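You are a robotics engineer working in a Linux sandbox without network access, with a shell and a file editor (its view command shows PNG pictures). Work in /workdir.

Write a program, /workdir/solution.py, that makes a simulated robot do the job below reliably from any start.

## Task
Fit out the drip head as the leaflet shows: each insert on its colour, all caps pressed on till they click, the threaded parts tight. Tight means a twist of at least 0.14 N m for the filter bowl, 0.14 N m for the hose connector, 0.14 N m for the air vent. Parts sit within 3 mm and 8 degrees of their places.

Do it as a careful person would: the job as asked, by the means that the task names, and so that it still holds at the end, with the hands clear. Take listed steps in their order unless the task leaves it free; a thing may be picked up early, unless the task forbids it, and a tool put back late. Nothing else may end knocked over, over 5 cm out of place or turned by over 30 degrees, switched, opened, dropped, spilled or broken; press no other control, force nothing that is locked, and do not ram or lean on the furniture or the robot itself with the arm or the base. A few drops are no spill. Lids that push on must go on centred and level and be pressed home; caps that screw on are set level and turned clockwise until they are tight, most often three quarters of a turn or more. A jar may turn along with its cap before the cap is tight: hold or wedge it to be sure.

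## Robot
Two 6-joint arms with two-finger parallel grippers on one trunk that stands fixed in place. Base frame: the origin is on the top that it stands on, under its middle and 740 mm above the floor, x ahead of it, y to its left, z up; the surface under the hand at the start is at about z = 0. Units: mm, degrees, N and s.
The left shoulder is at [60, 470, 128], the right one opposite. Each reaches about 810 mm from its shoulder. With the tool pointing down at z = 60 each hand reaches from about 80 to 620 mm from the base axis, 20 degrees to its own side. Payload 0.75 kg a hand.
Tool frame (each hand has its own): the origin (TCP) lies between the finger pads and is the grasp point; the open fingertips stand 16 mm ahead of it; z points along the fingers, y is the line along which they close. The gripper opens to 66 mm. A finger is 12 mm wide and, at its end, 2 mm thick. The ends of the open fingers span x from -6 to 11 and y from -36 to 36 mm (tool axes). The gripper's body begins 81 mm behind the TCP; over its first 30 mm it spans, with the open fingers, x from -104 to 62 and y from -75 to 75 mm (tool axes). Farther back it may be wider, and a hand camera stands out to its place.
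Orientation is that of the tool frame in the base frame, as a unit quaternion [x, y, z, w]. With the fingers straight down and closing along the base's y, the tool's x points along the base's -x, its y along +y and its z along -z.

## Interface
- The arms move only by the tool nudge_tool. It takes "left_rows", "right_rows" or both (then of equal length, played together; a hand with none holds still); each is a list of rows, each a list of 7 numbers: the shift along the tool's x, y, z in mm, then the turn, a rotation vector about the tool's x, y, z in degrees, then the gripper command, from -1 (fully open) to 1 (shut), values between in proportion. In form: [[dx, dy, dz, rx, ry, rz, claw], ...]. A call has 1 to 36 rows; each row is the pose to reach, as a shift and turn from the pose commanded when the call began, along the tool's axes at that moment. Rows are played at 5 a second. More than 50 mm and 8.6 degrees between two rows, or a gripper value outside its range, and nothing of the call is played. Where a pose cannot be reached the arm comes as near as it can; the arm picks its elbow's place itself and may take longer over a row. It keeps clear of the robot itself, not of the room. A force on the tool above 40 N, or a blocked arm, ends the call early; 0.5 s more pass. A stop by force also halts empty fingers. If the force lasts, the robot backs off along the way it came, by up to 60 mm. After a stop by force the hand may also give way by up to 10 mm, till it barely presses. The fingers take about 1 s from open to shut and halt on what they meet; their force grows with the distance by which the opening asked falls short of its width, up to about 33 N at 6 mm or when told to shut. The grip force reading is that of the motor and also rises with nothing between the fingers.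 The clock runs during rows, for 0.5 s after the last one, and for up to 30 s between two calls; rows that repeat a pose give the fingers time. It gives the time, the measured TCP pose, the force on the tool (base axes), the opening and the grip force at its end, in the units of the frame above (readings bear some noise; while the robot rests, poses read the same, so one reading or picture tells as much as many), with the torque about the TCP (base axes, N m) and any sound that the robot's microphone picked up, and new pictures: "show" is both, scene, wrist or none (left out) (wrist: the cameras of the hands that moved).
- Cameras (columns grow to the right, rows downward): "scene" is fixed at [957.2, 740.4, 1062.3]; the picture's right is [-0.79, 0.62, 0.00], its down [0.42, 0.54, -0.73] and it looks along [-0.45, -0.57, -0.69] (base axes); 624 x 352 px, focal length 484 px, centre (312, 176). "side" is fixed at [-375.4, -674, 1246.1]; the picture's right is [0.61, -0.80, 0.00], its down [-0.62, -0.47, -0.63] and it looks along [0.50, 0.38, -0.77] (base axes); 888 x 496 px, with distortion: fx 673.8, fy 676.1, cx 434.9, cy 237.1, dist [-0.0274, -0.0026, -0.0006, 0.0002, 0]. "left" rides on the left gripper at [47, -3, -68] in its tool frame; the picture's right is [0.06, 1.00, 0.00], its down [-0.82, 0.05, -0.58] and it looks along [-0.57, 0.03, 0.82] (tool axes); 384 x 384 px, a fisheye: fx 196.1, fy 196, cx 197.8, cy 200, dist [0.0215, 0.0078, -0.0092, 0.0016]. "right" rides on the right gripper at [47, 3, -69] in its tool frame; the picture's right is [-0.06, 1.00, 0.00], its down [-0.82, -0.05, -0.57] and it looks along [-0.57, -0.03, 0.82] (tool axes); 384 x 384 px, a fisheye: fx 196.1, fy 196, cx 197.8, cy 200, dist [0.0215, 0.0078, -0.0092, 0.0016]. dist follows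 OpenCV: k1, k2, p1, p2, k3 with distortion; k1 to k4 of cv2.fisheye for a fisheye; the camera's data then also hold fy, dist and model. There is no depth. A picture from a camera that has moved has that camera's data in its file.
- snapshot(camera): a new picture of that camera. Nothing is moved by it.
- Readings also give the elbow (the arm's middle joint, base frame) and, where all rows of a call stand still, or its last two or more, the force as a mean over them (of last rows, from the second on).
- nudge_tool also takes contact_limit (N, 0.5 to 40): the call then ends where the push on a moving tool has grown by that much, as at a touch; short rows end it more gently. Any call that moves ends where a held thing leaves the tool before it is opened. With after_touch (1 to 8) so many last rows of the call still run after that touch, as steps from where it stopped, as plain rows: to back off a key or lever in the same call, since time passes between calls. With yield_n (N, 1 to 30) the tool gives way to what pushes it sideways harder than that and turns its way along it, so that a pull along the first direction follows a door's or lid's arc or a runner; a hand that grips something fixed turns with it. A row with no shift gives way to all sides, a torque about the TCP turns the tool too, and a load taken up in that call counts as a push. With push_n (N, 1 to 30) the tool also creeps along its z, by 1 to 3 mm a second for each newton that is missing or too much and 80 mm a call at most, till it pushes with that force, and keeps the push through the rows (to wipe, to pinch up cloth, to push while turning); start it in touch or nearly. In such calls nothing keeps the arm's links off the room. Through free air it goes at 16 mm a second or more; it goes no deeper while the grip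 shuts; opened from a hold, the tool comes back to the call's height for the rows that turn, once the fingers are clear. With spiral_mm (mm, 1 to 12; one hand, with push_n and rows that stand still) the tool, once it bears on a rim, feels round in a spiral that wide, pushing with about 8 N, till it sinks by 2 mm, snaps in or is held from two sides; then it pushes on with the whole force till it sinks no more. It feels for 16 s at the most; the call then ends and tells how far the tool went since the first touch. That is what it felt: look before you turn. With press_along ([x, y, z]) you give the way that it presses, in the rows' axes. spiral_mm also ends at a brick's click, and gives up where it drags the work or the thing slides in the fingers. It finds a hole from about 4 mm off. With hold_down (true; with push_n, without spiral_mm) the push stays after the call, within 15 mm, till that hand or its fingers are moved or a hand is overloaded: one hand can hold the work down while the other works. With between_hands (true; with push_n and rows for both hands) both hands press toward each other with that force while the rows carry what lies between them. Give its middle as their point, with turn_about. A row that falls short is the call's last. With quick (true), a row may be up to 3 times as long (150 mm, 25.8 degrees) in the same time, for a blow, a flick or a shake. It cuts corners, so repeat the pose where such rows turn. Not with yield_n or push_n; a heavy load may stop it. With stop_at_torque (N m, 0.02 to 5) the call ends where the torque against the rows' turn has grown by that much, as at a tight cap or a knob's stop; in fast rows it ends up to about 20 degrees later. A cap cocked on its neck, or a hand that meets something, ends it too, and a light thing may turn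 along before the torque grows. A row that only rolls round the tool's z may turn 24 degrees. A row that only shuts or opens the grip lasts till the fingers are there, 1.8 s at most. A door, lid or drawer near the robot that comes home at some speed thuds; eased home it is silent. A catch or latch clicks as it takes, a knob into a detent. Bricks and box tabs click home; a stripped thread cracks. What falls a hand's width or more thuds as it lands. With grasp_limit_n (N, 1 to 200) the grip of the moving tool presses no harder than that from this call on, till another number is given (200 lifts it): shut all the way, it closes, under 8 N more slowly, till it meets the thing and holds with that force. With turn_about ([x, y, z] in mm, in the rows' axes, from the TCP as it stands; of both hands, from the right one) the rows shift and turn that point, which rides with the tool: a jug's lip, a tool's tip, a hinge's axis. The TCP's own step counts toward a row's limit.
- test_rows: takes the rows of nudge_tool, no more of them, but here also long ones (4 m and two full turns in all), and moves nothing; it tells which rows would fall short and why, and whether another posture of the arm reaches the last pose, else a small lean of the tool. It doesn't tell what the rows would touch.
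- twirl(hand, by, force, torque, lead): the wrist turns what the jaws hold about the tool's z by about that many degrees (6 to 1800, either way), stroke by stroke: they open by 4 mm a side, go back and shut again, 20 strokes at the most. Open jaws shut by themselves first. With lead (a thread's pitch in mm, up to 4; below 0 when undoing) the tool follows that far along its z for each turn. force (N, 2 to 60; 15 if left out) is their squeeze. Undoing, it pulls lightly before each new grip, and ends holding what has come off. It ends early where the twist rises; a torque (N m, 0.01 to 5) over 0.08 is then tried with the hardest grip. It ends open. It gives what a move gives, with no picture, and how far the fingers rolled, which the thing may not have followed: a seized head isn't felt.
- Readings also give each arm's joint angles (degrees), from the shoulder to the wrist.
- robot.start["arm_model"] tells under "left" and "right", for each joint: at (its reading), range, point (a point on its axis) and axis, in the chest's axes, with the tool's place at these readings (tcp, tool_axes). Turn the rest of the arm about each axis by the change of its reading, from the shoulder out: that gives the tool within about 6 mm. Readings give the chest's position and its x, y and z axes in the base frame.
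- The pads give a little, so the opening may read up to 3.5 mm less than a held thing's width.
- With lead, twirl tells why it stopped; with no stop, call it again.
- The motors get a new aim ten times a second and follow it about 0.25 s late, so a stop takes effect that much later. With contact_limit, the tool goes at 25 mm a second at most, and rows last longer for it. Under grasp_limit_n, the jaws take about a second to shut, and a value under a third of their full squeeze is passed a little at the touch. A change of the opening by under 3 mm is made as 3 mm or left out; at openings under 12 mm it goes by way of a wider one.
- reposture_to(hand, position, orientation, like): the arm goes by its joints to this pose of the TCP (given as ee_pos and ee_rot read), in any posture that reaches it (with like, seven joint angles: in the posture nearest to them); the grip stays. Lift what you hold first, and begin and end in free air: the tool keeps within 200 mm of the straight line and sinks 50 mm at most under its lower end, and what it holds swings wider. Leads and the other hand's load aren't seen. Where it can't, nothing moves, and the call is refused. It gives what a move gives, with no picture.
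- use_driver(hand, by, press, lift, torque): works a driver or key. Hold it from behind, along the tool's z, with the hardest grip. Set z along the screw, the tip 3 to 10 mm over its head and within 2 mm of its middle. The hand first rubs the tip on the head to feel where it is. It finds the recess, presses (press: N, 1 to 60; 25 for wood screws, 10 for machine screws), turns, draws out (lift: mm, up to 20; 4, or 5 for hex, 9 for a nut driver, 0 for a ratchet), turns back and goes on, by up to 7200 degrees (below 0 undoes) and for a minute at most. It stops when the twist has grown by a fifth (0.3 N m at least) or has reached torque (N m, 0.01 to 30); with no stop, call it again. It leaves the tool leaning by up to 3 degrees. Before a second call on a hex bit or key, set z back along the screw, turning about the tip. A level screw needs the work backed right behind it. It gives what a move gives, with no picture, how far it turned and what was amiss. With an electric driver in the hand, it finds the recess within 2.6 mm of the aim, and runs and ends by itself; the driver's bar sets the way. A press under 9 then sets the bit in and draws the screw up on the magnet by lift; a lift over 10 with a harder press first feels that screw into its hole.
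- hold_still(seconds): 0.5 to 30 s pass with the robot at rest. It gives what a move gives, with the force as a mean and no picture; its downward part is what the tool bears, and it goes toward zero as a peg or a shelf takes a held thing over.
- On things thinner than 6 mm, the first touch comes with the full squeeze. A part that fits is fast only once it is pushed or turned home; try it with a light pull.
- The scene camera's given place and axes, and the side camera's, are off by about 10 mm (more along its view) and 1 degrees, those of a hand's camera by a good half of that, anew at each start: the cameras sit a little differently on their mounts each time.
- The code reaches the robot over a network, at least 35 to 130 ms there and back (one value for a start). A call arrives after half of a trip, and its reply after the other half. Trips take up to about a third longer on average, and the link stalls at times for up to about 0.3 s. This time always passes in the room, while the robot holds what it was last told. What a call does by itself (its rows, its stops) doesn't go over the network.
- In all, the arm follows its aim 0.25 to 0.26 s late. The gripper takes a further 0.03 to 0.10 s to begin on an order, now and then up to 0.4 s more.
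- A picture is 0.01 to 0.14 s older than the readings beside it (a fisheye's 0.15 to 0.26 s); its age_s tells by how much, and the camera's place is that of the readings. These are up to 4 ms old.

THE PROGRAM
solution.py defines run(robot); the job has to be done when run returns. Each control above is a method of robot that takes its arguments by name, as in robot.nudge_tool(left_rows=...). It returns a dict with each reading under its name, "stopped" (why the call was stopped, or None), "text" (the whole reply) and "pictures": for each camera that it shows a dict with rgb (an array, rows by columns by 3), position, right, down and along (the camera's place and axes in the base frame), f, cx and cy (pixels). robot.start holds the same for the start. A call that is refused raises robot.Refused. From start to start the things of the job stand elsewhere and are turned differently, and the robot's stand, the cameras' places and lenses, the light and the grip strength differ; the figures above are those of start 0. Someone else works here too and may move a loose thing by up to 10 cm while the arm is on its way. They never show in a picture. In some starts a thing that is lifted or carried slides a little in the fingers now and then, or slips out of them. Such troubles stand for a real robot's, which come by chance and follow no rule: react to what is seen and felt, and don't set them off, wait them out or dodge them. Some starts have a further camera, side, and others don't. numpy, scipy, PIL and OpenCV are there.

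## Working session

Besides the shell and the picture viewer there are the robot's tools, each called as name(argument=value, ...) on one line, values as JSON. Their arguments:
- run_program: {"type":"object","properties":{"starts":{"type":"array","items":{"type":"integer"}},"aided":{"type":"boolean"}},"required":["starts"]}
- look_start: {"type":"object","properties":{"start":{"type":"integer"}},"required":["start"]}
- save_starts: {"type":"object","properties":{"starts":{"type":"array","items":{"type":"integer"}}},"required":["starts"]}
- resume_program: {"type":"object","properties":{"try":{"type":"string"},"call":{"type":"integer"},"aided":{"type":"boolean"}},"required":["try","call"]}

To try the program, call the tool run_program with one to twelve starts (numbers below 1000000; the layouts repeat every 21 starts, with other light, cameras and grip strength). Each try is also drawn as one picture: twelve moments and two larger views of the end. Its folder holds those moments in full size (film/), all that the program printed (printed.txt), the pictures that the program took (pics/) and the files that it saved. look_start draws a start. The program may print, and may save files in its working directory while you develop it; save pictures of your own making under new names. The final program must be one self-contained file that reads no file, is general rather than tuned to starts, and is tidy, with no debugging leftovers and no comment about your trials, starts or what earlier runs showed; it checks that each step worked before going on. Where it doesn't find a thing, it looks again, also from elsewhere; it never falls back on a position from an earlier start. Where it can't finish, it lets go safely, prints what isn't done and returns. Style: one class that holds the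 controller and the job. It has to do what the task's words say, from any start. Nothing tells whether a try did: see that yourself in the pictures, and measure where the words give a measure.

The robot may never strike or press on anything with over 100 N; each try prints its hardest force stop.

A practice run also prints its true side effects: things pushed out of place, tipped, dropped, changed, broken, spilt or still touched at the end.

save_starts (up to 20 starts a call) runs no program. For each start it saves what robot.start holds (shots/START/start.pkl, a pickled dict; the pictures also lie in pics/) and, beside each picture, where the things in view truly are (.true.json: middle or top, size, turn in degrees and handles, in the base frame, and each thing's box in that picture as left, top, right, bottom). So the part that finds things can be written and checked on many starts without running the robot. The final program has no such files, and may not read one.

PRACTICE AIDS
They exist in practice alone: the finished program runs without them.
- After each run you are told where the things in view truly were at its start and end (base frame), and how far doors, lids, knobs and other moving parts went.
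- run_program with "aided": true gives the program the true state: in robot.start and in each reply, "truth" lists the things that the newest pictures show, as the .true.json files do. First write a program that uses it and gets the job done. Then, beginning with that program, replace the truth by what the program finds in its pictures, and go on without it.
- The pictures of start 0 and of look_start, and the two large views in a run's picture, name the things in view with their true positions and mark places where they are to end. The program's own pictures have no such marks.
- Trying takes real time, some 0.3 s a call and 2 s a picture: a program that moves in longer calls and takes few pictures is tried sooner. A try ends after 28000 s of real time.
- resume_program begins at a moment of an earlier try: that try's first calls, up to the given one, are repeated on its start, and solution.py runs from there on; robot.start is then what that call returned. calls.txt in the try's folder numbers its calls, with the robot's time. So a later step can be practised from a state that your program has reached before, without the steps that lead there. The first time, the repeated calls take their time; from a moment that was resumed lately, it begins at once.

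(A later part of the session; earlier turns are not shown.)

```bash
cd /workdir && cat src/e_parts.py
```

```text
    # ------------------------------------------------------------------ finding the parts

    def head_masks(self, view):
        """The pixels of the head's coloured rings and fitted parts, and those of the whole head."""
        rings, whole = np.zeros((2, *view.free.shape), bool)
        for x, y, *cylinder in self.head_solids():
            mask = whole if cylinder[3] in ("grey", "thread") else rings
            mask |= silhouette(view, self.head @ pose((x, y, 0)), [cylinder])
        for corners in HEAD_BOXES:
            whole |= shadow(view, carry(self.head, np.stack(np.meshgrid(*np.transpose(corners)), -1).reshape(-1, 3)))
        return grown(rings, 3), grown(rings | whole, 4)

    def boxes(self):
        """The flat-topped things on the table, each with the frame in which it is given."""
        return ([(self.head, box) for box in (*HEAD_BOXES, BOARD) if self.head is not None]
                + [(self.rack, RACK_PLATE)] * (self.rack is not None))

    def floor_at(self, spot):
        """The height of what lies under this spot."""
        return max([0.0] + [box[1][2] for frame, box in self.boxes() if box_gap(frame, box, (*spot[:2], 0)) < 0])

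    def spot_rack(self, view):
        """Notes the rack's pose if the view shows its pattern of dark holes in wooden collars."""
        grid = level_grid(view, 22, 2.0, 120)
        pixels = pixels_of(view, grid)
        light = cv2.GaussianBlur(np.log(sample(view.image[..., 1], pixels) + 20), (0, 0), 0.6)
        wooden = sample(view.tints["wood"] * view.free, pixels)
        ring = [(round(4.4 * np.cos(a)), round(4.4 * np.sin(a))) for a in np.arange(8) * np.pi / 4]
        holes = np.min([np.roll(light, at, (0, 1)) * np.roll(wooden, at, (0, 1)) for at in ring], 0) - light
        holes = cv2.dilate(np.clip(holes / 0.25, 0, 1), np.ones((2, 2), np.uint8)) + 0.1 * np.clip(holes, 0, 1)
        support, rack = best_placement(grid, [(x, y, holes) for x, y, *_ in RACK_COLLARS], range(0, 180, 2))
        if support > 4.6:
            self.rack = rack

    def survey(self, hand, turned=0):
        """Looks over this hand's side of the table and round the head."""
        side = np.sign(SHOULDER[hand][1])
        points = [SHOULDER[hand] * (1, 1, 0) + reach * axis_turn(2, -side * (angle + turned))[:, 0] for angle, reach in
                  ((28, 450), (4, 450), (2, 290), (4, 165), (50, 160), (92, 200), (86, 400), (64, 420), (55, 290), (28, 300))]
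        points += [carry(self.head, (105, y, 0)) for y in ((-110, 0) if side < 0 else (220, 100))]
        for point in points:
            view = self.look_at(hand, point, 240 - turned, side * turned)
            if view:
                self.take_stock(view)

    def take_stock(self, view):
        """Adds what a view shows to the list of loose parts and to the map; gives the parts that it showed."""
        self.spot_rack(view)
        rings, head = self.head_masks(view)
        eye, shown = view.camera[:3, 3], []
        for seen in self.spot_parts(view, rings, head):
            gaps = [np.linalg.norm((middle(seen) - middle(part))[:2]) / (1 if part.kind == seen.kind else 0.6)
                    for part in self.parts]
            weight = seen.score ** 2 * (200 / seen.distance) ** 2 * ((eye - middle(seen))[2] / seen.distance) ** 3
            if gaps and min(gaps) < 22:
                part = self.parts[int(np.argmin(gaps))]
            else:
                part = Record(kind=seen.kind, votes=0.0, quality=0.0, failures=0, examined=False)
                self.parts.append(part)
            if part.kind != seen.kind:
                part.votes -= weight
                if part.votes > 0:
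                    continue
                part.kind, part.votes, part.quality, part.examined = seen.kind, 0.0, 0.0, False
            part.votes = min(part.votes + weight, 1.5)
            if (weight > 0.2 and min(gaps) > 8) if part.examined else weight > 0.7 * part.quality:
                part.pose, part.quality, part.examined = seen.pose, weight, False
            shown.append(part)
        plain = (view.free > 0) & ~head
        for part in self.parts:
            area = silhouette(view, part.pose, SHAPES[part.kind])
            ray = middle(part) - eye
            if (not among(part, shown) and angle_between(ray, -UP) < 45 and area.any()
                    and plain[grown(area, 3)].all() and view.tints["wood"][area].mean() > 0.8):
                part.votes -= 0.6 * (200 / np.linalg.norm(ray)) ** 2
        self.parts = [part for part in self.parts if part.votes > 0]
        self.map_table(view)
        return shown

    def map_table(self, view):
        wood = cv2.erode((view.tints["wood"] * view.free).astype(np.float32), np.ones((3, 3), np.uint8))
        self.wood_seen |= ((sample(wood, pixels_of(view, self.cells)) > 0.9)
                           & (angle_between(self.cells - view.camera[:3, 3], -UP) < 58))

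    def raise_walls(self):
        """Takes all that is not the table's top for a wall: a leaning one ahead, like the leaflet, an upright one beside."""
        cells = self.cells
        table = self.wood_seen | (box_gap(self.head, BOARD, cells) < 10)
        for x, y, radius in ([(*c[:2], c[2] + 35) for c in STANDS]
                             + [(*middle(p)[:2], GRIPS[p.kind][1] / 2 + 10) for p in self.parts if p.votes > 0.3]):
            table |= np.hypot(cells[..., 0] - x, cells[..., 1] - y) < radius
        table = cv2.morphologyEx(table.astype(np.uint8), cv2.MORPH_OPEN, np.ones((7, 7), np.uint8))
        labels = cv2.connectedComponents(table, connectivity=4)[1]
        table = labels == labels[tuple(((self.head[:3, 3] - MAP_CORNER) / MAP_CELL).astype(int)[:2])]
        wall = cv2.morphologyEx((~table & (cells[..., 0] > 60)).astype(np.uint8), cv2.MORPH_OPEN, np.ones((13, 13), np.uint8))
        inside, outside = (cv2.distanceTransform(m, cv2.DIST_L2, 5) * MAP_CELL for m in (wall, 1 - wall))
        self.walls, self.table = outside - inside, table

    def spot_parts(self, view, rings, head):
        """The loose parts that this view shows, each with the resting pose that best explains its patch of colour."""
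        red, grey, found = view.tints["red"] & ~rings, view.tints["grey"] & ~head & ~grown(view.tints["blue"], 2), []
        free = view.free > 0
        for patch in self.patches(view, red | grey, head):
            if 0.1 < red[patch].mean() < 0.5 and (part := self.explain(view, patch, ("screen",), (90,))) and part.score > 0.55:
                found.append(part)
                free &= ~grown(patch, 3)
        masks = [(view.tints[tint] & ~rings, kinds, 0.5) for tint, kinds in KINDS_BY_TINT.items() if tint != "grey"]
        for mask, kinds, least in masks + [(grey, None, 0.5), (self.bulges(view, grey), None, 0.72)]:
            for patch in self.patches(view, free & mask, head):
                part = self.explain(view, patch, kinds or self.grey_kinds(view, patch))
                if part and part.score > least:
                    found.append(part)
        return found

    @staticmethod
    def bulges(view, mask):
        """What sticks out from patches that run out of the picture, like a cap seen against the edge of an arm's base."""
        radius = 20 * view.lens["f"] / max(view.camera[2, 3] - 25, 60)
        solid = (mask | (view.free == 0)).astype(np.uint8)
        labels = cv2.connectedComponents(solid)[1]
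        narrow = (cv2.distanceTransform(solid, cv2.DIST_L2, 5) < radius).astype(np.uint8)
        return (labels == labels[0, 0]) & (cv2.distanceTransform(narrow, cv2.DIST_L2, 5) > radius + 1)

    def grey_kinds(self, view, patch):
        """What a grey patch may be: a clear cap is about as light as the table, the black parts only in their sheen."""
        red, core = view.image[..., 0] + 8, ~grown(~patch, 2)
        lightness = np.percentile(red[core if core.any() else patch], 20) / np.median(red[grown(patch, 9) & ~grown(patch, 2)])
        clear = lightness > 0.6 and self.wanted("cap") > 0
        return ("cap",) * int(clear) + ("blank", "bowl") * int(lightness < 0.68 or not clear)

    @staticmethod
    def patches(view, mask, head):
        """The mask's patches that are wholly in view and have the table's wood round them."""
        hidden = grown(view.free == 0, 1)
        mask = cv2.morphologyEx((mask & (view.free > 0)).astype(np.uint8), cv2.MORPH_OPEN, np.ones((3, 3), np.uint8))
        for contour in cv2.findContours(mask, cv2.RETR_EXTERNAL, cv2.CHAIN_APPROX_NONE)[0]:
            patch = cv2.drawContours(np.zeros_like(mask), [contour], 0, 1, -1) > 0
            if 20 < patch.sum() < 30000 and not (patch & hidden).any():
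                around = grown(patch, 6) & ~grown(patch, 3) & ~head & ~hidden
                if not around.any() or view.tints["wood"][around].mean() > 0.45:
                    yield patch

    def explain(self, view, patch, kinds, tips=(0, 90)):
        """The part and resting pose whose outline overlaps the patch best."""
        centre, area, best = np.argwhere(patch).mean(0)[::-1], patch.sum(), None
        rough = on_level(view, centre, 15)
        if np.linalg.norm(rough - view.camera[:3, 3]) > 450 or angle_between(rough - view.camera[:3, 3], -UP) > 52:
            return None
        for kind in kinds:
            guesses = [(0, 0, shapes[kind]) for shapes in (SHAPES, TINTED) if kind in shapes and 0 in tips]
            for tip, heading, shape in guesses + [(90, heading, SHAPES[kind]) for heading in headings(kind, 15)]:
                spot = rough
                for _ in range(3):
                    body = resting(kind, spot, self.floor_at(spot), tip, heading)
                    tinted = carry(body, balance(shape) * UP)
                    spot = spot + on_level(view, centre, tinted[2]) - tinted
                drawn = silhouette(view, body, shape)
                common = np.count_nonzero(drawn & patch)
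                score = common / (np.count_nonzero(drawn) + area - common) - (0.1 if kind in INSERTS else 0.13) * (tip > 0)
                if best is None or score > best.score:
                    best = Record(kind=kind, pose=body, score=score, distance=np.linalg.norm(spot - view.camera[:3, 3]))
        return best

    def sight_part(self, view, kind, body, spread, reaches, axes, least=0.4):
        """Fits a part's outline in the picture, from a pose in the base frame; None if it is not there.

        The spread is how far that pose may be off, along and about the given axes. From afar, a coloured part's edges are
        sought by their hue alone, which the table's seams and shadows lack.
        """
        solids = placed(SHAPES[kind])
        colours = np.array([c[5] for c in solids] + ["none"])

        def edges(body, reach):
            eye = np.linalg.inv(body)[:3, 3]
            points, tangents, _ = edge_points(eye, solids, spacing=1.3)
            pixels, normals = image_normals(view.lens, body, points, tangents)
            sides = [cast(eye, unproject(view.lens, pixels + s * normals) @ body[:3, :3], solids) for s in (0.3, -0.3)]
            contrasts = np.subtract(*(sample(view.image, pixels + s * (reach + 0.5) * normals) for s in (1, -1)))
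            if reach > 3 and kind not in KINDS_BY_TINT["grey"]:
                contrasts -= np.outer(contrasts @ unit(WOOD), unit(WOOD))
            keep = ((colours[sides[0][1]] != colours[sides[1][1]]) & (sample(view.beyond_hand, pixels) > 0.99)
                    & (np.abs(np.sum(unit(points - eye) * tangents, 1)) < 0.985))
            return points[keep], pixels[keep], normals[keep], contrasts[keep]

        pivot = pose((0, 0, GRIPS[kind][0]), body[:3, :3].T @ axes)
        fit = track(view, np.linalg.inv(view.camera) @ body, edges, spread, reaches, pivot)
        fit.pose = view.camera @ fit.pose
        return fit if fit.count >= 12 and fit.share > least else None
```

run_program(starts=[296,299,301,303,305,306,307,309,312,313,315,317], aided=true)

```text
start 296: the program ran to its end; ended at 1359 s after 655 calls; force stops 0; side effects: none; picture: runs/026_start296/film.png
truly, at the start (base frame, mm): red flow insert middle [248.0, -259.0, 17.0], turned 127.0 degrees; blue flow insert middle [452.0, -368.0, 17.0], turned 86.0 degrees; yellow flow insert middle [355.0, -583.0, 17.0], turned 82.0 degrees; yellow flow insert middle [191.0, -492.0, 17.0], turned -160.0 degrees; red flow insert middle [482.0, -405.0, 17.0], turned 175.0 degrees; blue flow insert middle [400.0, -268.0, 17.0], turned 75.0 degrees; filter screen middle [351.0, 240.0, 28.0], turned -86.0 degrees; clear outlet cap middle [453.0, -34.0, 21.0], turned 77.0 degrees; clear outlet cap middle [462.0, -173.0, 21.0], turned 73.0 degrees; blanking cap middle [465.0, -483.0, 8.0], turned 137.0 degrees; clear outlet cap middle [472.0, -97.0, 21.0], turned -160.0 degrees; clear outlet cap middle [297.0, -530.0, 21.0], turned 28.0 degrees; clear outlet cap middle [211.0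, 19.0, 21.0], turned -137.0 degrees; clear outlet cap middle [150.0, -367.0, 21.0], turned 102.0 degrees; blanking cap middle [61.0, -279.0, 8.0], turned 106.0 degrees; filter bowl middle [138.0, -50.0, 33.0], turned -85.0 degrees
truly, at the end (base frame, mm): red flow insert middle [248.0, -259.0, 17.0], turned 127.0 degrees; blue flow insert middle [302.0, -145.0, 55.0], turned 127.0 degrees; yellow flow insert middle [302.0, -45.0, 55.0], turned 23.0 degrees; yellow flow insert middle [170.0, -472.0, 6.0], turned -134.0 degrees; red flow insert middle [302.0, -95.0, 55.0], turned -134.0 degrees; blue flow insert middle [400.0, -268.0, 17.0], turned 75.0 degrees; filter screen middle [351.0, 240.0, 28.0], turned -86.0 degrees; clear outlet cap middle [453.0, -34.0, 21.0], turned 77.0 degrees; clear outlet cap middle [462.0, -173.0, 21.0], turned 73.0 degrees; blanking cap middle [465.0, -483.0, 8.0], turned 137.0 degrees; clear outlet cap middle [472.0, -97.0, 21.0], turned -160.0 degrees; clear outlet cap middle [297.0, -530.0, 21.0], turned 28.0 degrees; clear outlet cap middle [211.0, 19.0, 21.0], turned -137.0 degrees; clear outlet cap middle [150.0, -367.0, 21.0], turned 102.0 degrees; blanking cap middle [61.0, -279.0, 8.0], turned 106.0 degrees; filter bowl middle [138.0, -50.0, 33.0], turned -85.0 degrees
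Stopped: the yellow part could not be fitted (there is no safe way to move the yellow part).
Not fitted: yellow, blue, red, cap, cap, cap, cap, cap, cap, blank, blank, screen, bowl, connector, vent

start 299: the program ran to its end; ended at 979 s after 478 calls; force stops 0; side effects: none; picture: runs/026_start299/film.png
truly, at the start (base frame, mm): red flow insert middle [358.0, -207.0, 17.0], turned 172.0 degrees; blue flow insert middle [65.0, -230.0, 17.0], turned 34.0 degrees; yellow flow insert middle [401.0, -291.0, 17.0], turned -102.0 degrees; yellow flow insert middle [401.0, -417.0, 17.0], turned -98.0 degrees; red flow insert middle [432.0, -385.0, 17.0], turned -44.0 degrees; blue flow insert middle [209.0, -50.0, 17.0], turned -122.0 degrees; filter screen middle [203.0, 64.0, 28.0], turned 60.0 degrees; clear outlet cap middle [106.0, -55.0, 21.0], turned 82.0 degrees; clear outlet cap middle [103.0, -130.0, 21.0], turned -138.0 degrees; blanking cap middle [508.0, -529.0, 8.0], turned -56.0 degrees; clear outlet cap middle [372.0, -349.0, 21.0], turned 93.0 degrees; clear outlet cap middle [455.0, -130.0, 21.0], turned -176.0 degrees; clear outlet cap middle [531.0, -333.0, 21.0], turned 157.0 degrees; clear outlet cap middle [379.0, -251.0, 21.0], turned 88.0 degrees; blanking cap middle [488.0, -191.0, 8.0], turned 96.0 degrees; filter bowl middle [402.0, 272.0, 33.0], turned -95.0 degrees
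truly, at the end (base frame, mm): red flow insert middle [358.0, 5.0, 55.0], turned -167.0 degrees; blue flow insert middle [302.0, -95.0, 55.0], turned 3.0 degrees; yellow flow insert middle [302.0, 5.0, 55.0], turned -22.0 degrees; yellow flow insert middle [358.0, -145.0, 55.0], turned -58.0 degrees; red flow insert middle [302.0, -45.0, 55.0], turned 7.0 degrees; blue flow insert middle [358.0, -45.0, 55.0], turned -142.0 degrees; filter screen middle [330.0, 74.0, 66.0], turned 72.0 degrees; clear outlet cap middle [358.0, -145.0, 67.0], turned 52.0 degrees; clear outlet cap middle [358.0, -45.0, 67.0], turned -168.0 degrees; blanking cap middle [302.0, -145.0, 54.0], turned -46.0 degrees; clear outlet cap middle [302.0, 5.0, 67.0], turned 133.0 degrees; clear outlet cap middle [302.0, -95.0, 67.0], turned -156.0 degrees; clear outlet cap middle [302.0, -45.0, 67.0], turned -163.0 degrees; clear outlet cap middle [358.0, 5.0, 67.0], turned -92.0 degrees; blanking cap middle [358.0, -95.0, 54.0], turned 106.0 degrees; filter bowl middle [330.0, 73.0, 71.0], turned 41.0 degrees

start 301: the program ran to its end; ended at 959 s after 476 calls; force stops 0; side effects: none; picture: runs/026_start301/film.png
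truly, at the start (base frame, mm): red flow insert middle [203.0, -163.0, 17.0], turned 172.0 degrees; blue flow insert middle [366.0, -357.0, 17.0], turned 102.0 degrees; yellow flow insert middle [367.0, -415.0, 17.0], turned -171.0 degrees; yellow flow insert middle [150.0, -365.0, 17.0], turned -154.0 degrees; red flow insert middle [356.0, -498.0, 17.0], turned 149.0 degrees; blue flow insert middle [249.0, -115.0, 17.0], turned 113.0 degrees; filter screen middle [212.0, 140.0, 28.0], turned -169.0 degrees; clear outlet cap middle [576.0, -361.0, 21.0], turned 123.0 degrees; clear outlet cap middle [304.0, -484.0, 21.0], turned -60.0 degrees; blanking cap middle [212.0, -210.0, 8.0], turned 5.0 degrees; clear outlet cap middle [571.0, -528.0, 21.0], turned 21.0 degrees; clear outlet cap middle [433.0, -370.0, 21.0], turned 44.0 degrees; clear outlet cap middle [102.0, -281.0, 21.0], turned 164.0 degrees; clear outlet cap middle [481.0, -260.0, 21.0], turned 70.0 degrees; blanking cap middle [473.0, -137.0, 8.0], turned -176.0 degrees; filter bowl middle [438.0, 394.0, 33.0], turned 55.0 degrees
truly, at the end (base frame, mm): red flow insert middle [302.0, -95.0, 55.0], turned 172.0 degrees; blue flow insert middle [302.0, -145.0, 55.0], turned 132.0 degrees; yellow flow insert middle [302.0, -45.0, 55.0], turned -121.0 degrees; yellow flow insert middle [358.0, -195.0, 55.0], turned 156.0 degrees; red flow insert middle [358.0, -44.0, 55.0], turned -55.0 degrees; blue flow insert middle [358.0, -95.0, 55.0], turned -16.0 degrees; filter screen middle [329.0, 23.0, 66.0], turned -169.0 degrees; clear outlet cap middle [358.0, -95.0, 67.0], turned -147.0 degrees; clear outlet cap middle [302.0, -45.0, 67.0], turned 0.0 degrees; blanking cap middle [302.0, -195.0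, 54.0], turned -5.0 degrees; clear outlet cap middle [358.0, -45.0, 67.0], turned 81.0 degrees; clear outlet cap middle [302.0, -95.0, 67.0], turned 95.0 degrees; clear outlet cap middle [358.0, -195.0, 67.0], turned 124.0 degrees; clear outlet cap middle [302.0, -145.0, 67.0], turned 151.0 degrees; blanking cap middle [358.0, -145.0, 54.0], turned -167.0 degrees; filter bowl middle [330.0, 23.0, 71.0], turned -173.0 degrees

start 303: the program ran to its end; ended at 867 s after 440 calls; force stops 0; side effects: none; picture: runs/026_start303/film.png
truly, at the start (base frame, mm): red flow insert middle [263.0, -381.0, 6.0], turned -70.0 degrees; blue flow insert middle [188.0, -204.0, 17.0], turned -135.0 degrees; yellow flow insert middle [204.0, -431.0, 17.0], turned 92.0 degrees; yellow flow insert middle [199.0, 50.0, 17.0], turned -48.0 degrees; red flow insert middle [138.0, -125.0, 17.0], turned 106.0 degrees; blue flow insert middle [407.0, -511.0, 17.0], turned -33.0 degrees; filter screen middle [434.0, 173.0, 28.0], turned 176.0 degrees; clear outlet cap middle [445.0, -120.0, 21.0], turned -28.0 degrees; clear outlet cap middle [568.0, -437.0, 21.0], turned 47.0 degrees; blanking cap middle [418.0, -378.0, 8.0], turned 103.0 degrees; clear outlet cap middle [343.0, -450.0, 21.0], turned -104.0 degrees; clear outlet cap middle [476.0, -58.0, 21.0], turned 71.0 degrees; clear outlet cap middle [56.0, -288.0, 21.0], turned -9.0 degrees; clear outlet cap middle [514.0, -232.0, 21.0], turned -126.0 degrees; blanking cap middle [442.0, -241.0, 8.0], turned -31.0 degrees; filter bowl middle [462.0, 98.0, 33.0], turned -48.0 degrees
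truly, at the end (base frame, mm): red flow insert middle [358.0, 5.0, 55.0], turned 151.0 degrees; blue flow insert middle [358.0, -45.0, 55.0], turned -145.0 degrees; yellow flow insert middle [303.0, 5.0, 55.0], turned 52.0 degrees; yellow flow insert middle [358.0, -145.0, 55.0], turned -108.0 degrees; red flow insert middle [302.0, -45.0, 55.0], turned 88.0 degrees; blue flow insert middle [302.0, -95.0, 55.0], turned -33.0 degrees; filter screen middle [330.0, 73.0, 66.0], turned 157.0 degrees; clear outlet cap middle [302.0, -45.0, 67.0], turned -8.0 degrees; clear outlet cap middle [302.0, 5.0, 67.0], turned 105.0 degrees; blanking cap middle [358.0, -95.0, 54.0], turned 144.0 degrees; clear outlet cap middle [358.0, -145.0, 67.0], turned -54.0 degrees; clear outlet cap middle [358.0, 5.0, 67.0], turned 92.0 degrees; clear outlet cap middle [358.0, -45.0, 67.0], turned -129.0 degrees; clear outlet cap middle [302.0, -95.0, 67.0], turned -104.0 degrees; blanking cap middle [302.0, -145.0, 54.0], turned -10.0 degrees; filter bowl middle [330.0, 73.0, 71.0], turned 98.0 degrees

start 305: the program ran to its end; ended at 1112 s after 532 calls; force stops 0; side effects: none; picture: runs/026_start305/film.png
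truly, at the start (base frame, mm): red flow insert middle [261.0, -137.0, 29.0], turned 108.0 degrees; blue flow insert middle [513.0, -207.0, 17.0], turned 68.0 degrees; yellow flow insert middle [280.0, -282.0, 27.0], turned -159.0 degrees; yellow flow insert middle [358.0, -532.0, 17.0], turned -130.0 degrees; red flow insert middle [192.0, 19.0, 17.0], turned -96.0 degrees; blue flow insert middle [264.0, -222.0, 17.0], turned 149.0 degrees; filter screen middle [499.0, 162.0, 28.0], turned -72.0 degrees; clear outlet cap middle [543.0, -265.0, 21.0], turned 42.0 degrees; clear outlet cap middle [388.0, -384.0, 21.0], turned -104.0 degrees; blanking cap middle [378.0, -229.0, 8.0], turned 140.0 degrees; clear outlet cap middle [264.0, -450.0, 21.0], turned -57.0 degrees; clear outlet cap middle [516.0, -367.0, 21.0], turned -11.0 degrees; clear outlet cap middle [460.0, -444.0, 21.0], turned 136.0 degrees; clear outlet cap middle [175.0, -85.0, 21.0], turned -57.0 degrees; blanking cap middle [451.0, -147.0, 8.0], turned 101.0 degrees; filter bowl middle [307.0, 347.0, 33.0], turned 16.0 degrees
truly, at the end (base frame, mm): red flow insert middle [302.0, -45.0, 55.0], turned 166.0 degrees; blue flow insert middle [302.0, -95.0, 55.0], turned 98.0 degrees; yellow flow insert middle [302.0, 5.0, 55.0], turned -138.0 degrees; yellow flow insert middle [358.0, -145.0, 55.0], turned -140.0 degrees; red flow insert middle [358.0, 5.0, 55.0], turned 160.0 degrees; blue flow insert middle [358.0, -44.0, 55.0], turned 151.0 degrees; filter screen middle [329.0, 73.0, 66.0], turned -103.0 degrees; clear outlet cap middle [302.0, -95.0, 67.0], turned 81.0 degrees; clear outlet cap middle [358.0, -145.0, 67.0], turned -64.0 degrees; blanking cap middle [358.0, -95.0, 54.0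], turned -12.0 degrees; clear outlet cap middle [358.0, 5.0, 67.0], turned -134.0 degrees; clear outlet cap middle [302.0, -45.0, 67.0], turned 40.0 degrees; clear outlet cap middle [302.0, 5.0, 67.0], turned -165.0 degrees; clear outlet cap middle [358.0, -45.0, 67.0], turned -77.0 degrees; blanking cap middle [302.0, -145.0, 54.0], turned 107.0 degrees; filter bowl middle [330.0, 73.0, 71.0], turned 152.0 degrees

start 306: the program ran to its end; ended at 867 s after 436 calls; force stops 0; side effects: none; picture: runs/026_start306/film.png
truly, at the start (base frame, mm): red flow insert middle [513.0, -361.0, 17.0], turned 175.0 degrees; blue flow insert middle [166.0, -70.0, 17.0], turned 168.0 degrees; yellow flow insert middle [112.0, -337.0, 17.0], turned 89.0 degrees; yellow flow insert middle [223.0, 63.0, 17.0], turned -47.0 degrees; red flow insert middle [224.0, -12.0, 17.0], turned 0.0 degrees; blue flow insert middle [427.0, -204.0, 17.0], turned -32.0 degrees; filter screen middle [337.0, 319.0, 28.0], turned 98.0 degrees; clear outlet cap middle [388.0, -430.0, 21.0], turned 75.0 degrees; clear outlet cap middle [414.0, -352.0, 21.0], turned -85.0 degrees; blanking cap middle [476.0, -101.0, 8.0], turned -40.0 degrees; clear outlet cap middle [381.0, -288.0, 21.0], turned -117.0 degrees; clear outlet cap middle [206.0, -140.0, 21.0], turned -22.0 degrees; clear outlet cap middle [475.0, -178.0, 21.0], turned -37.0 degrees; clear outlet cap middle [494.0, -267.0, 21.0], turned 51.0 degrees; blanking cap middle [167.0, -322.0, 8.0], turned 25.0 degrees; filter bowl middle [157.0, 128.0, 33.0], turned -76.0 degrees
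truly, at the end (base frame, mm): red flow insert middle [302.0, -45.0, 55.0], turned -136.0 degrees; blue flow insert middle [358.0, -45.0, 55.0], turned 147.0 degrees; yellow flow insert middle [302.0, 4.0, 55.0], turned -11.0 degrees; yellow flow insert middle [358.0, -145.0, 55.0], turned 73.0 degrees; red flow insert middle [358.0, 5.0, 55.0], turned -10.0 degrees; blue flow insert middle [302.0, -94.0, 55.0], turned -12.0 degrees; filter screen middle [330.0, 73.0, 66.0], turned 68.0 degrees; clear outlet cap middle [358.0, -45.0, 67.0], turned 125.0 degrees; clear outlet cap middle [302.0, 5.0, 67.0], turned -45.0 degrees; blanking cap middle [302.0, -145.0, 54.0], turned -29.0 degrees; clear outlet cap middle [358.0, -145.0, 67.0], turned -96.0 degrees; clear outlet cap middle [358.0, 5.0, 67.0], turned -13.0 degrees; clear outlet cap middle [302.0, -95.0, 67.0], turned -18.0 degrees; clear outlet cap middle [302.0, -45.0, 67.0], turned 91.0 degrees; blanking cap middle [358.0, -95.0, 54.0], turned 25.0 degrees; filter bowl middle [330.0, 73.0, 71.0], turned 99.0 degrees

start 307: the program ran to its end; ended at 999 s after 500 calls; force stops 0; side effects: none; picture: runs/026_start307/film.png
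truly, at the start (base frame, mm): red flow insert middle [102.0, -54.0, 17.0], turned 14.0 degrees; blue flow insert middle [187.0, -566.0, 17.0], turned -101.0 degrees; yellow flow insert middle [395.0, -516.0, 17.0], turned 85.0 degrees; yellow flow insert middle [100.0, -340.0, 6.0], turned 142.0 degrees; red flow insert middle [91.0, 10.0, 17.0], turned 88.0 degrees; blue flow insert middle [197.0, -340.0, 6.0], turned 11.0 degrees; filter screen middle [10.0, 95.0, 28.0], turned 159.0 degrees; clear outlet cap middle [129.0, -272.0, 21.0], turned -126.0 degrees; clear outlet cap middle [192.0, -239.0, 21.0], turned -51.0 degrees; blanking cap middle [409.0, -378.0, 8.0], turned -25.0 degrees; clear outlet cap middle [374.0, -219.0, 21.0], turned -179.0 degrees; clear outlet cap middle [356.0, -331.0, 21.0], turned -127.0 degrees; clear outlet cap middle [512.0, -423.0, 21.0], turned 72.0 degrees; clear outlet cap middle [439.0, -118.0, 21.0], turned 55.0 degrees; blanking cap middle [342.0, -518.0, 8.0], turned -4.0 degrees; filter bowl middle [432.0, 294.0, 33.0], turned -35.0 degrees
truly, at the end (base frame, mm): red flow insert middle [308.0, -95.0, 55.0], turned -6.0 degrees; blue flow insert middle [252.0, -195.0, 55.0], turned -42.0 degrees; yellow flow insert middle [252.0, -95.0, 55.0], turned 155.0 degrees; yellow flow insert middle [308.0, -245.0, 55.0], turned 8.0 degrees; red flow insert middle [252.0, -145.0, 55.0], turned 108.0 degrees; blue flow insert middle [308.0, -145.0, 55.0], turned -61.0 degrees; filter screen middle [280.0, -27.0, 66.0], turned 158.0 degrees; clear outlet cap middle [308.0, -145.0, 67.0], turned -146.0 degrees; clear outlet cap middle [308.0, -245.0, 67.0], turned -10.0 degrees; blanking cap middle [252.0, -245.0, 54.0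], turned 25.0 degrees; clear outlet cap middle [252.0, -145.0, 67.0], turned -139.0 degrees; clear outlet cap middle [252.0, -95.0, 67.0], turned -88.0 degrees; clear outlet cap middle [308.0, -95.0, 67.0], turned -180.0 degrees; clear outlet cap middle [252.0, -195.0, 67.0], turned 65.0 degrees; blanking cap middle [308.0, -195.0, 54.0], turned 56.0 degrees; filter bowl middle [280.0, -27.0, 71.0], turned 59.0 degrees

start 309: the program ran to its end; ended at 654 s after 312 calls; force stops 0; side effects: none; picture: runs/026_start309/film.png
truly, at the start (base frame, mm): red flow insert middle [415.0, -124.0, 17.0], turned -78.0 degrees; blue flow insert middle [280.0, -285.0, 17.0], turned -25.0 degrees; yellow flow insert middle [57.0, -71.0, 17.0], turned -7.0 degrees; yellow flow insert middle [351.0, -336.0, 17.0], turned -140.0 degrees; red flow insert middle [383.0, -122.0, 17.0], turned 62.0 degrees; blue flow insert middle [214.0, -163.0, 29.0], turned -175.0 degrees; filter screen middle [88.0, 260.0, 28.0], turned -156.0 degrees; clear outlet cap middle [213.0, -528.0, 21.0], turned 169.0 degrees; clear outlet cap middle [421.0, -51.0, 21.0], turned 44.0 degrees; blanking cap middle [387.0, -411.0, 8.0], turned 13.0 degrees; clear outlet cap middle [279.0, -336.0, 21.0], turned 87.0 degrees; clear outlet cap middle [26.0, -264.0, 21.0], turned 119.0 degrees; clear outlet cap middle [405.0, -221.0, 21.0], turned -77.0 degrees; clear outlet cap middle [470.0, -342.0, 21.0], turned 44.0 degrees; blanking cap middle [371.0, -513.0, 8.0], turned 19.0 degrees; filter bowl middle [158.0, -14.0, 33.0], turned -57.0 degrees
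truly, at the end (base frame, mm): red flow insert middle [252.0, -95.0, 55.0], turned -59.0 degrees; blue flow insert middle [252.0, -145.0, 55.0], turned -5.0 degrees; yellow flow insert middle [252.0, -45.0, 55.0], turned 82.0 degrees; yellow flow insert middle [308.0, -195.0, 55.0], turned 71.0 degrees; red flow insert middle [308.0, -45.0, 55.0], turned 72.0 degrees; blue flow insert middle [308.0, -95.0, 55.0], turned -114.0 degrees; filter screen middle [88.0, 260.0, 28.0], turned -156.0 degrees; clear outlet cap middle [308.0, -95.0, 67.0], turned -111.0 degrees; clear outlet cap middle [308.0, -195.0, 67.0], turned 52.0 degrees; blanking cap middle [387.0, -411.0, 8.0], turned 13.0 degrees; clear outlet cap middle [252.0, -95.0, 67.0], turned 116.0 degrees; clear outlet cap middle [252.0, -45.0, 67.0], turned 88.0 degrees; clear outlet cap middle [479.0, 82.0, 14.0], turned -150.0 degrees; clear outlet cap middle [252.0, -145.0, 67.0], turned 83.0 degrees; blanking cap middle [371.0, -513.0, 8.0], turned 19.0 degrees; filter bowl middle [158.0, -14.0, 33.0], turned -57.0 degrees
Stopped: the cap part could not be fitted (there is no safe way to move the cap part).
Not fitted: cap, blank, blank, screen, bowl, connector, vent

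start 312: the program ran to its end; ended at 1157 s after 691 calls; force stops 0; side effects: none; picture: runs/026_start312/film.png
truly, at the start (base frame, mm): red flow insert middle [590.0, -170.0, 17.0], turned 160.0 degrees; blue flow insert middle [456.0, -461.0, 17.0], turned -73.0 degrees; yellow flow insert middle [65.0, -262.0, 17.0], turned -135.0 degrees; yellow flow insert middle [393.0, -371.0, 17.0], turned -95.0 degrees; red flow insert middle [379.0, -314.0, 17.0], turned -52.0 degrees; blue flow insert middle [463.0, -244.0, 17.0], turned -64.0 degrees; filter screen middle [215.0, 23.0, 28.0], turned 152.0 degrees; clear outlet cap middle [314.0, -518.0, 21.0], turned -89.0 degrees; clear outlet cap middle [427.0, -333.0, 21.0], turned -86.0 degrees; blanking cap middle [487.0, -316.0, 8.0], turned 162.0 degrees; clear outlet cap middle [379.0, -415.0, 21.0], turned 154.0 degrees; clear outlet cap middle [182.0, -487.0, 21.0], turned -73.0 degrees; clear outlet cap middle [112.0, -56.0, 21.0], turned 30.0 degrees; clear outlet cap middle [379.0, -200.0, 21.0], turned 86.0 degrees; blanking cap middle [168.0, -387.0, 8.0], turned -84.0 degrees; filter bowl middle [209.0, 306.0, 33.0], turned -162.0 degrees
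truly, at the end (base frame, mm): red flow insert middle [358.0, 5.0, 55.0], turned -171.0 degrees; blue flow insert middle [358.0, -45.0, 55.0], turned -23.0 degrees; yellow flow insert middle [358.0, -145.0, 55.0], turned -175.0 degrees; yellow flow insert middle [302.0, 5.0, 55.0], turned -55.0 degrees; red flow insert middle [302.0, -45.0, 55.0], turned -12.0 degrees; blue flow insert middle [302.0, -95.0, 55.0], turned -17.0 degrees; filter screen middle [329.0, 73.0, 66.0], turned 162.0 degrees; clear outlet cap middle [358.0, -145.0, 67.0], turned -109.0 degrees; clear outlet cap middle [302.0, -45.0, 67.0], turned -45.0 degrees; blanking cap middle [302.0, -145.0, 54.0], turned -169.0 degrees; clear outlet cap middle [302.0, 5.0, 67.0], turned -157.0 degrees; clear outlet cap middle [358.0, 5.0, 67.0], turned 97.0 degrees; clear outlet cap middle [358.0, -45.0, 67.0], turned 1.0 degrees; clear outlet cap middle [302.0, -95.0, 67.0], turned 86.0 degrees; blanking cap middle [358.0, -95.0, 54.0], turned 56.0 degrees; filter bowl middle [330.0, 73.0, 71.0], turned -7.0 degrees

start 313: the program ran to its end; ended at 795 s after 393 calls; force stops 0; side effects: none; picture: runs/026_start313/film.png
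truly, at the start (base frame, mm): red flow insert middle [352.0, -403.0, 17.0], turned 10.0 degrees; blue flow insert middle [257.0, -270.0, 27.0], turned -94.0 degrees; yellow flow insert middle [292.0, -427.0, 17.0], turned -44.0 degrees; yellow flow insert middle [471.0, -394.0, 17.0], turned 145.0 degrees; red flow insert middle [308.0, -470.0, 17.0], turned -13.0 degrees; blue flow insert middle [492.0, -253.0, 17.0], turned -17.0 degrees; filter screen middle [162.0, 197.0, 28.0], turned -89.0 degrees; clear outlet cap middle [346.0, -233.0, 21.0], turned -117.0 degrees; clear outlet cap middle [487.0, 27.0, 21.0], turned 156.0 degrees; blanking cap middle [549.0, -375.0, 8.0], turned 160.0 degrees; clear outlet cap middle [147.0, -222.0, 21.0], turned -46.0 degrees; clear outlet cap middle [356.0, -336.0, 21.0], turned -26.0 degrees; clear outlet cap middle [94.0, -104.0, 21.0], turned -2.0 degrees; clear outlet cap middle [429.0, -426.0, 21.0], turned 97.0 degrees; blanking cap middle [498.0, -324.0, 8.0], turned 110.0 degrees; filter bowl middle [59.0, 171.0, 33.0], turned -101.0 degrees
truly, at the end (base frame, mm): red flow insert middle [302.0, -45.0, 55.0], turned 61.0 degrees; blue flow insert middle [358.0, -45.0, 55.0], turned -82.0 degrees; yellow flow insert middle [358.0, -145.0, 55.0], turned -3.0 degrees; yellow flow insert middle [302.0, 5.0, 55.0], turned -128.0 degrees; red flow insert middle [358.0, 5.0, 55.0], turned -92.0 degrees; blue flow insert middle [302.0, -95.0, 55.0], turned 14.0 degrees; filter screen middle [330.0, 74.0, 66.0], turned -77.0 degrees; clear outlet cap middle [302.0, -95.0, 67.0], turned -95.0 degrees; clear outlet cap middle [358.0, 5.0, 67.0], turned 145.0 degrees; blanking cap middle [358.0, -95.0, 54.0], turned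 -158.0 degrees; clear outlet cap middle [358.0, -45.0, 67.0], turned -64.0 degrees; clear outlet cap middle [302.0, 5.0, 67.0], turned 15.0 degrees; clear outlet cap middle [358.0, -145.0, 67.0], turned -30.0 degrees; clear outlet cap middle [302.0, -45.0, 67.0], turned 148.0 degrees; blanking cap middle [302.0, -145.0, 54.0], turned 141.0 degrees; filter bowl middle [330.0, 73.0, 71.0], turned 94.0 degrees

start 315: the program ran to its end; ended at 907 s after 442 calls; force stops 0; side effects: none; picture: runs/026_start315/film.png
truly, at the start (base frame, mm): red flow insert middle [263.0, -17.0, 29.0], turned 163.0 degrees; blue flow insert middle [281.0, -430.0, 17.0], turned 118.0 degrees; yellow flow insert middle [127.0, -188.0, 17.0], turned -77.0 degrees; yellow flow insert middle [510.0, -130.0, 17.0], turned -77.0 degrees; red flow insert middle [428.0, -194.0, 17.0], turned 125.0 degrees; blue flow insert middle [459.0, -372.0, 17.0], turned -34.0 degrees; filter screen middle [234.0, 387.0, 28.0], turned 16.0 degrees; clear outlet cap middle [338.0, -340.0, 21.0], turned 124.0 degrees; clear outlet cap middle [119.0, -85.0, 21.0], turned 93.0 degrees; blanking cap middle [446.0, -297.0, 8.0], turned 53.0 degrees; clear outlet cap middle [546.0, -270.0, 21.0], turned -8.0 degrees; clear outlet cap middle [443.0, 3.0, 21.0], turned 8.0 degrees; clear outlet cap middle [569.0, -452.0, 21.0], turned 18.0 degrees; clear outlet cap middle [382.0, -236.0, 21.0], turned 175.0 degrees; blanking cap middle [475.0, -191.0, 8.0], turned 80.0 degrees; filter bowl middle [487.0, 173.0, 33.0], turned -133.0 degrees
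truly, at the end (base frame, mm): red flow insert middle [358.0, 5.0, 55.0], turned -138.0 degrees; blue flow insert middle [358.0, -45.0, 55.0], turned 156.0 degrees; yellow flow insert middle [302.0, 5.0, 55.0], turned -98.0 degrees; yellow flow insert middle [358.0, -145.0, 55.0], turned -67.0 degrees; red flow insert middle [303.0, -45.0, 55.0], turned 144.0 degrees; blue flow insert middle [302.0, -95.0, 55.0], turned 15.0 degrees; filter screen middle [330.0, 73.0, 66.0], turned 36.0 degrees; clear outlet cap middle [358.0, -45.0, 67.0], turned 164.0 degrees; clear outlet cap middle [358.0, 5.0, 67.0], turned 73.0 degrees; blanking cap middle [358.0, -95.0, 54.0], turned 86.0 degrees; clear outlet cap middle [302.0, -45.0, 67.0], turned 31.0 degrees; clear outlet cap middle [302.0, -95.0, 67.0], turned 17.0 degrees; clear outlet cap middle [302.0, 5.0, 67.0], turned 77.0 degrees; clear outlet cap middle [358.0, -145.0, 67.0], turned -175.0 degrees; blanking cap middle [302.0, -145.0, 54.0], turned 99.0 degrees; filter bowl middle [330.0, 73.0, 71.0], turned 122.0 degrees

start 317: the program ran to its end; ended at 979 s after 481 calls; force stops 0; side effects: none; picture: runs/026_start317/film.png
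truly, at the start (base frame, mm): red flow insert middle [248.0, -259.0, 17.0], turned 127.0 degrees; blue flow insert middle [452.0, -368.0, 17.0], turned 86.0 degrees; yellow flow insert middle [355.0, -583.0, 17.0], turned 82.0 degrees; yellow flow insert middle [191.0, -492.0, 17.0], turned -160.0 degrees; red flow insert middle [482.0, -405.0, 17.0], turned 175.0 degrees; blue flow insert middle [400.0, -268.0, 17.0], turned 75.0 degrees; filter screen middle [351.0, 240.0, 28.0], turned -86.0 degrees; clear outlet cap middle [453.0, -34.0, 21.0], turned 77.0 degrees; clear outlet cap middle [462.0, -173.0, 21.0], turned 73.0 degrees; blanking cap middle [465.0, -483.0, 8.0], turned 137.0 degrees; clear outlet cap middle [472.0, -97.0, 21.0], turned -160.0 degrees; clear outlet cap middle [297.0, -530.0, 21.0], turned 28.0 degrees; clear outlet cap middle [211.0, 19.0, 21.0], turned -137.0 degrees; clear outlet cap middle [150.0, -367.0, 21.0], turned 102.0 degrees; blanking cap middle [61.0, -279.0, 8.0], turned 106.0 degrees; filter bowl middle [138.0, -50.0, 33.0], turned -85.0 degrees
truly, at the end (base frame, mm): red flow insert middle [358.0, -45.0, 55.0], turned 128.0 degrees; blue flow insert middle [302.0, -145.0, 55.0], turned 127.0 degrees; yellow flow insert middle [358.0, -195.0, 55.0], turned 63.0 degrees; yellow flow insert middle [302.0, -45.0, 55.0], turned -140.0 degrees; red flow insert middle [302.0, -95.0, 55.0], turned -134.0 degrees; blue flow insert middle [358.0, -95.0, 55.0], turned 95.0 degrees; clear outlet cap middle [302.0, -145.0, 67.0], turned 89.0 degrees; clear outlet cap middle [302.0, -45.0, 67.0], turned 94.0 degrees; blanking cap middle [302.0, -195.0, 54.0], turned -173.0 degrees; clear outlet cap middle [302.0, -95.0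, 67.0], turned -139.0 degrees; clear outlet cap middle [358.0, -195.0, 67.0], turned 79.0 degrees; clear outlet cap middle [358.0, -45.0, 67.0], turned -157.0 degrees; clear outlet cap middle [358.0, -95.0, 67.0], turned 44.0 degrees; blanking cap middle [358.0, -145.0, 54.0], turned 76.0 degrees; filter bowl middle [330.0, 23.0, 71.0], turned 100.0 degrees; hose connector middle [296.0, 88.0, 60.0], turned 58.0 degrees
```

```bash
cd /workdir; for d in runs/026_*; do echo "$d drops $(grep -c DROP $d/dev.txt) $(grep END $d/dev.txt)"; done; for s in 296 309 312; do echo "## $s"; grep "SETBACK\|DROP\|RELAY\|survey\|END" runs/026_start$s/dev.txt | cut -c1-170 | uniq -f2 -c | head -30; done
```

```text
runs/026_start296 drops 1 [655 t1359] END 3
runs/026_start299 drops 2 [478 t979] END 18
runs/026_start301 drops 3 [476 t959] END 18
runs/026_start303 drops 1 [440 t867] END 18
runs/026_start305 drops 3 [532 t1112] END 18
runs/026_start306 drops 2 [436 t867] END 18
runs/026_start307 drops 2 [500 t999] END 18
runs/026_start309 drops 2 [312 t654] END 11
runs/026_start312 drops 1 [691 t1157] END 18
runs/026_start313 drops 1 [393 t795] END 18
runs/026_start315 drops 2 [442 t907] END 18
runs/026_start317 drops 1 [481 t979] END 18
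## 296
      1 [18 t48] survey right
      1 [30 t78] survey left
      1 [76 t167]    ! DROP yellow in head frame [-119. -363.  110.] [('yellow fl', [170.0, -472.0, 6.0], 90, [-1.0, 13.0])]
      1 [76 t167] SETBACK the right hand was stopped: FAKE: a held thing left the tool
     19 [121 t197] SETBACK there is no safe way to move the yellow part
      1 [655 t1359] END 3
## 309
      1 [18 t50] survey right
      1 [30 t78] survey left
      1 [75 t164]    ! DROP yellow in head frame [ 15.  21. 102.] [('yellow fl', [447.0, -194.0, 6.0], 90, [-2.0, 14.0])]
      1 [75 t164] SETBACK the right hand was stopped: FAKE: a held thing left the tool
      1 [92 t194] plan yellow [ 446.17 -196.11    6.29] tip 90 right slant -110 cost 31.2 RELAY [ 383.48 -329.68    5.8 ]
      1 [104 t225] plan yellow [ 377.25 -313.3     5.89] tip 90 right slant -48 cost 14.4 RELAY [ 375.  -320.    -0.5]
      1 [152 t312] SETBACK the cap part has to be taken another way
      1 [154 t316] SETBACK the cap part is not where it was seen
      1 [176 t353]    ! DROP cap in head frame [ 28.  -8. 120.] []
      1 [176 t353] SETBACK the right hand was stopped: FAKE: a held thing left the tool
      1 [237 t466] survey right 12
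      1 [248 t491] survey left 12
      1 [260 t519] survey right -12
      1 [273 t550] survey left -12
      1 [286 t579] survey right 24
      1 [298 t612] survey left 24
     19 [311 t645] SETBACK there is no safe way to move the cap part
      1 [312 t654] END 11
## 312
      1 [18 t54] survey right
      1 [30 t81] survey left
      1 [52 t132]    ! DROP blue in head frame [-26. -27.  59.] [('blue flow', [303.0, -98.0, 73.0], 5, [55.0, 90.0])]
      1 [52 t132] SETBACK the right hand was stopped: FAKE: a held thing left the tool
      1 [691 t1157] END 18
```

```bash
cd /workdir && grep -c admitted runs/026_start312/dev.txt; grep "=====\|plan\|retake\|put_aside" runs/026_start312/dev.txt | cut -c1-140 | head -50; grep admitted runs/026_start312/dev.txt | cut -c1-140 | awk 'NR%25==1' | head -12
```

```text
14
[43 t113] ===== blue (-28, -25)
[43 t113] plan blue [ 469.69 -246.63   16.45] tip 0 right slant 0 cost 4.2 direct
[54 t135]   put_aside
[60 t144] plan blue [ 187.12 -117.94   16.45] tip 0 right slant 0 cost 4.9 direct
[72 t163] ===== red (-28, 25)
[72 t163] plan red [ 385.85 -316.64   16.45] tip 0 right slant 0 cost 4.2 direct
[84 t184] ===== yellow (-28, 75)
[84 t184] plan yellow [ 396.56 -374.23   16.45] tip 0 right slant 0 cost 4.7 direct
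[96 t206] ===== yellow (28, -75)
[97 t209] plan yellow [  68.82 -262.23   16.54] tip 0 right slant -12 cost 7.2 direct
[109 t229] ===== blue (28, 25)
[109 t229] plan blue [ 455.5  -467.36   16.45] tip 0 right slant 0 cost 4.2 direct
[121 t252] ===== red (28, 75)
[122 t254] plan red [ 594.04 -175.11   16.22] tip 0 right slant 24 cost 11.1 direct
[134 t273] ===== cap (-28, -25)
[134 t273] plan cap [ 380.13 -200.07   17.05] tip 0 right slant 24 cost 3.5 direct
[147 t294] ===== cap (-28, 25)
[147 t294] plan cap [ 430.49 -332.65   17.05] tip 0 right slant 0 cost 0.0 direct
[161 t317] ===== cap (-28, 75)
[161 t317] plan cap [ 380.92 -417.74   17.05] tip 0 right slant 0 cost 0.8 direct
[174 t343] ===== cap (28, -75)
[174 t343] plan cap [ 316.61 -522.76   17.05] tip 0 right slant 0 cost 1.1 direct
[187 t369] ===== cap (28, 25)
[188 t369] plan cap [117.97 -52.97  17.05] tip 0 right slant 0 cost 0.1 direct
[201 t392] ===== cap (28, 75)
[213 t392] plan cap [ 182.42 -488.58   17.05] tip 0 right slant -24 cost 6.7 direct
[226 t422] ===== blank (-28, -75)
[226 t422] plan blank [ 491.03 -319.29    7.65] tip 0 right slant 0 cost 0.3 direct
[239 t447] ===== blank (28, -25)
[240 t447] plan blank [ 169.21 -388.4     7.65] tip 0 right slant -24 cost 7.5 direct
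[253 t473] ===== screen (0, 143.2)
[253 t473] plan screen [221.14  21.26  27.6 ] tip 0 left slant 0 cost 0.0 direct
[266 t500] ===== bowl (0, 143.2)
[266 t500] plan bowl [213.88 301.36  32.11] tip 0 left slant 0 cost 1.1 direct
[316 t607] ===== connector (-34, 208.7)
[317 t613] plan connector [375.93 210.21  17.81] tip 0 left slant 0 cost 0.0 direct
[393 t748] ===== vent (34, 208.7)
[393 t748] plan vent [430.54  84.15  17.76] tip 0 left slant 0 cost 0.1 direct
[188 t369]   admitted True 6 [118.58 -49.52  34.  ] [-0.17 -0.98 -0.  ] [ 0.  0. -1.]
```

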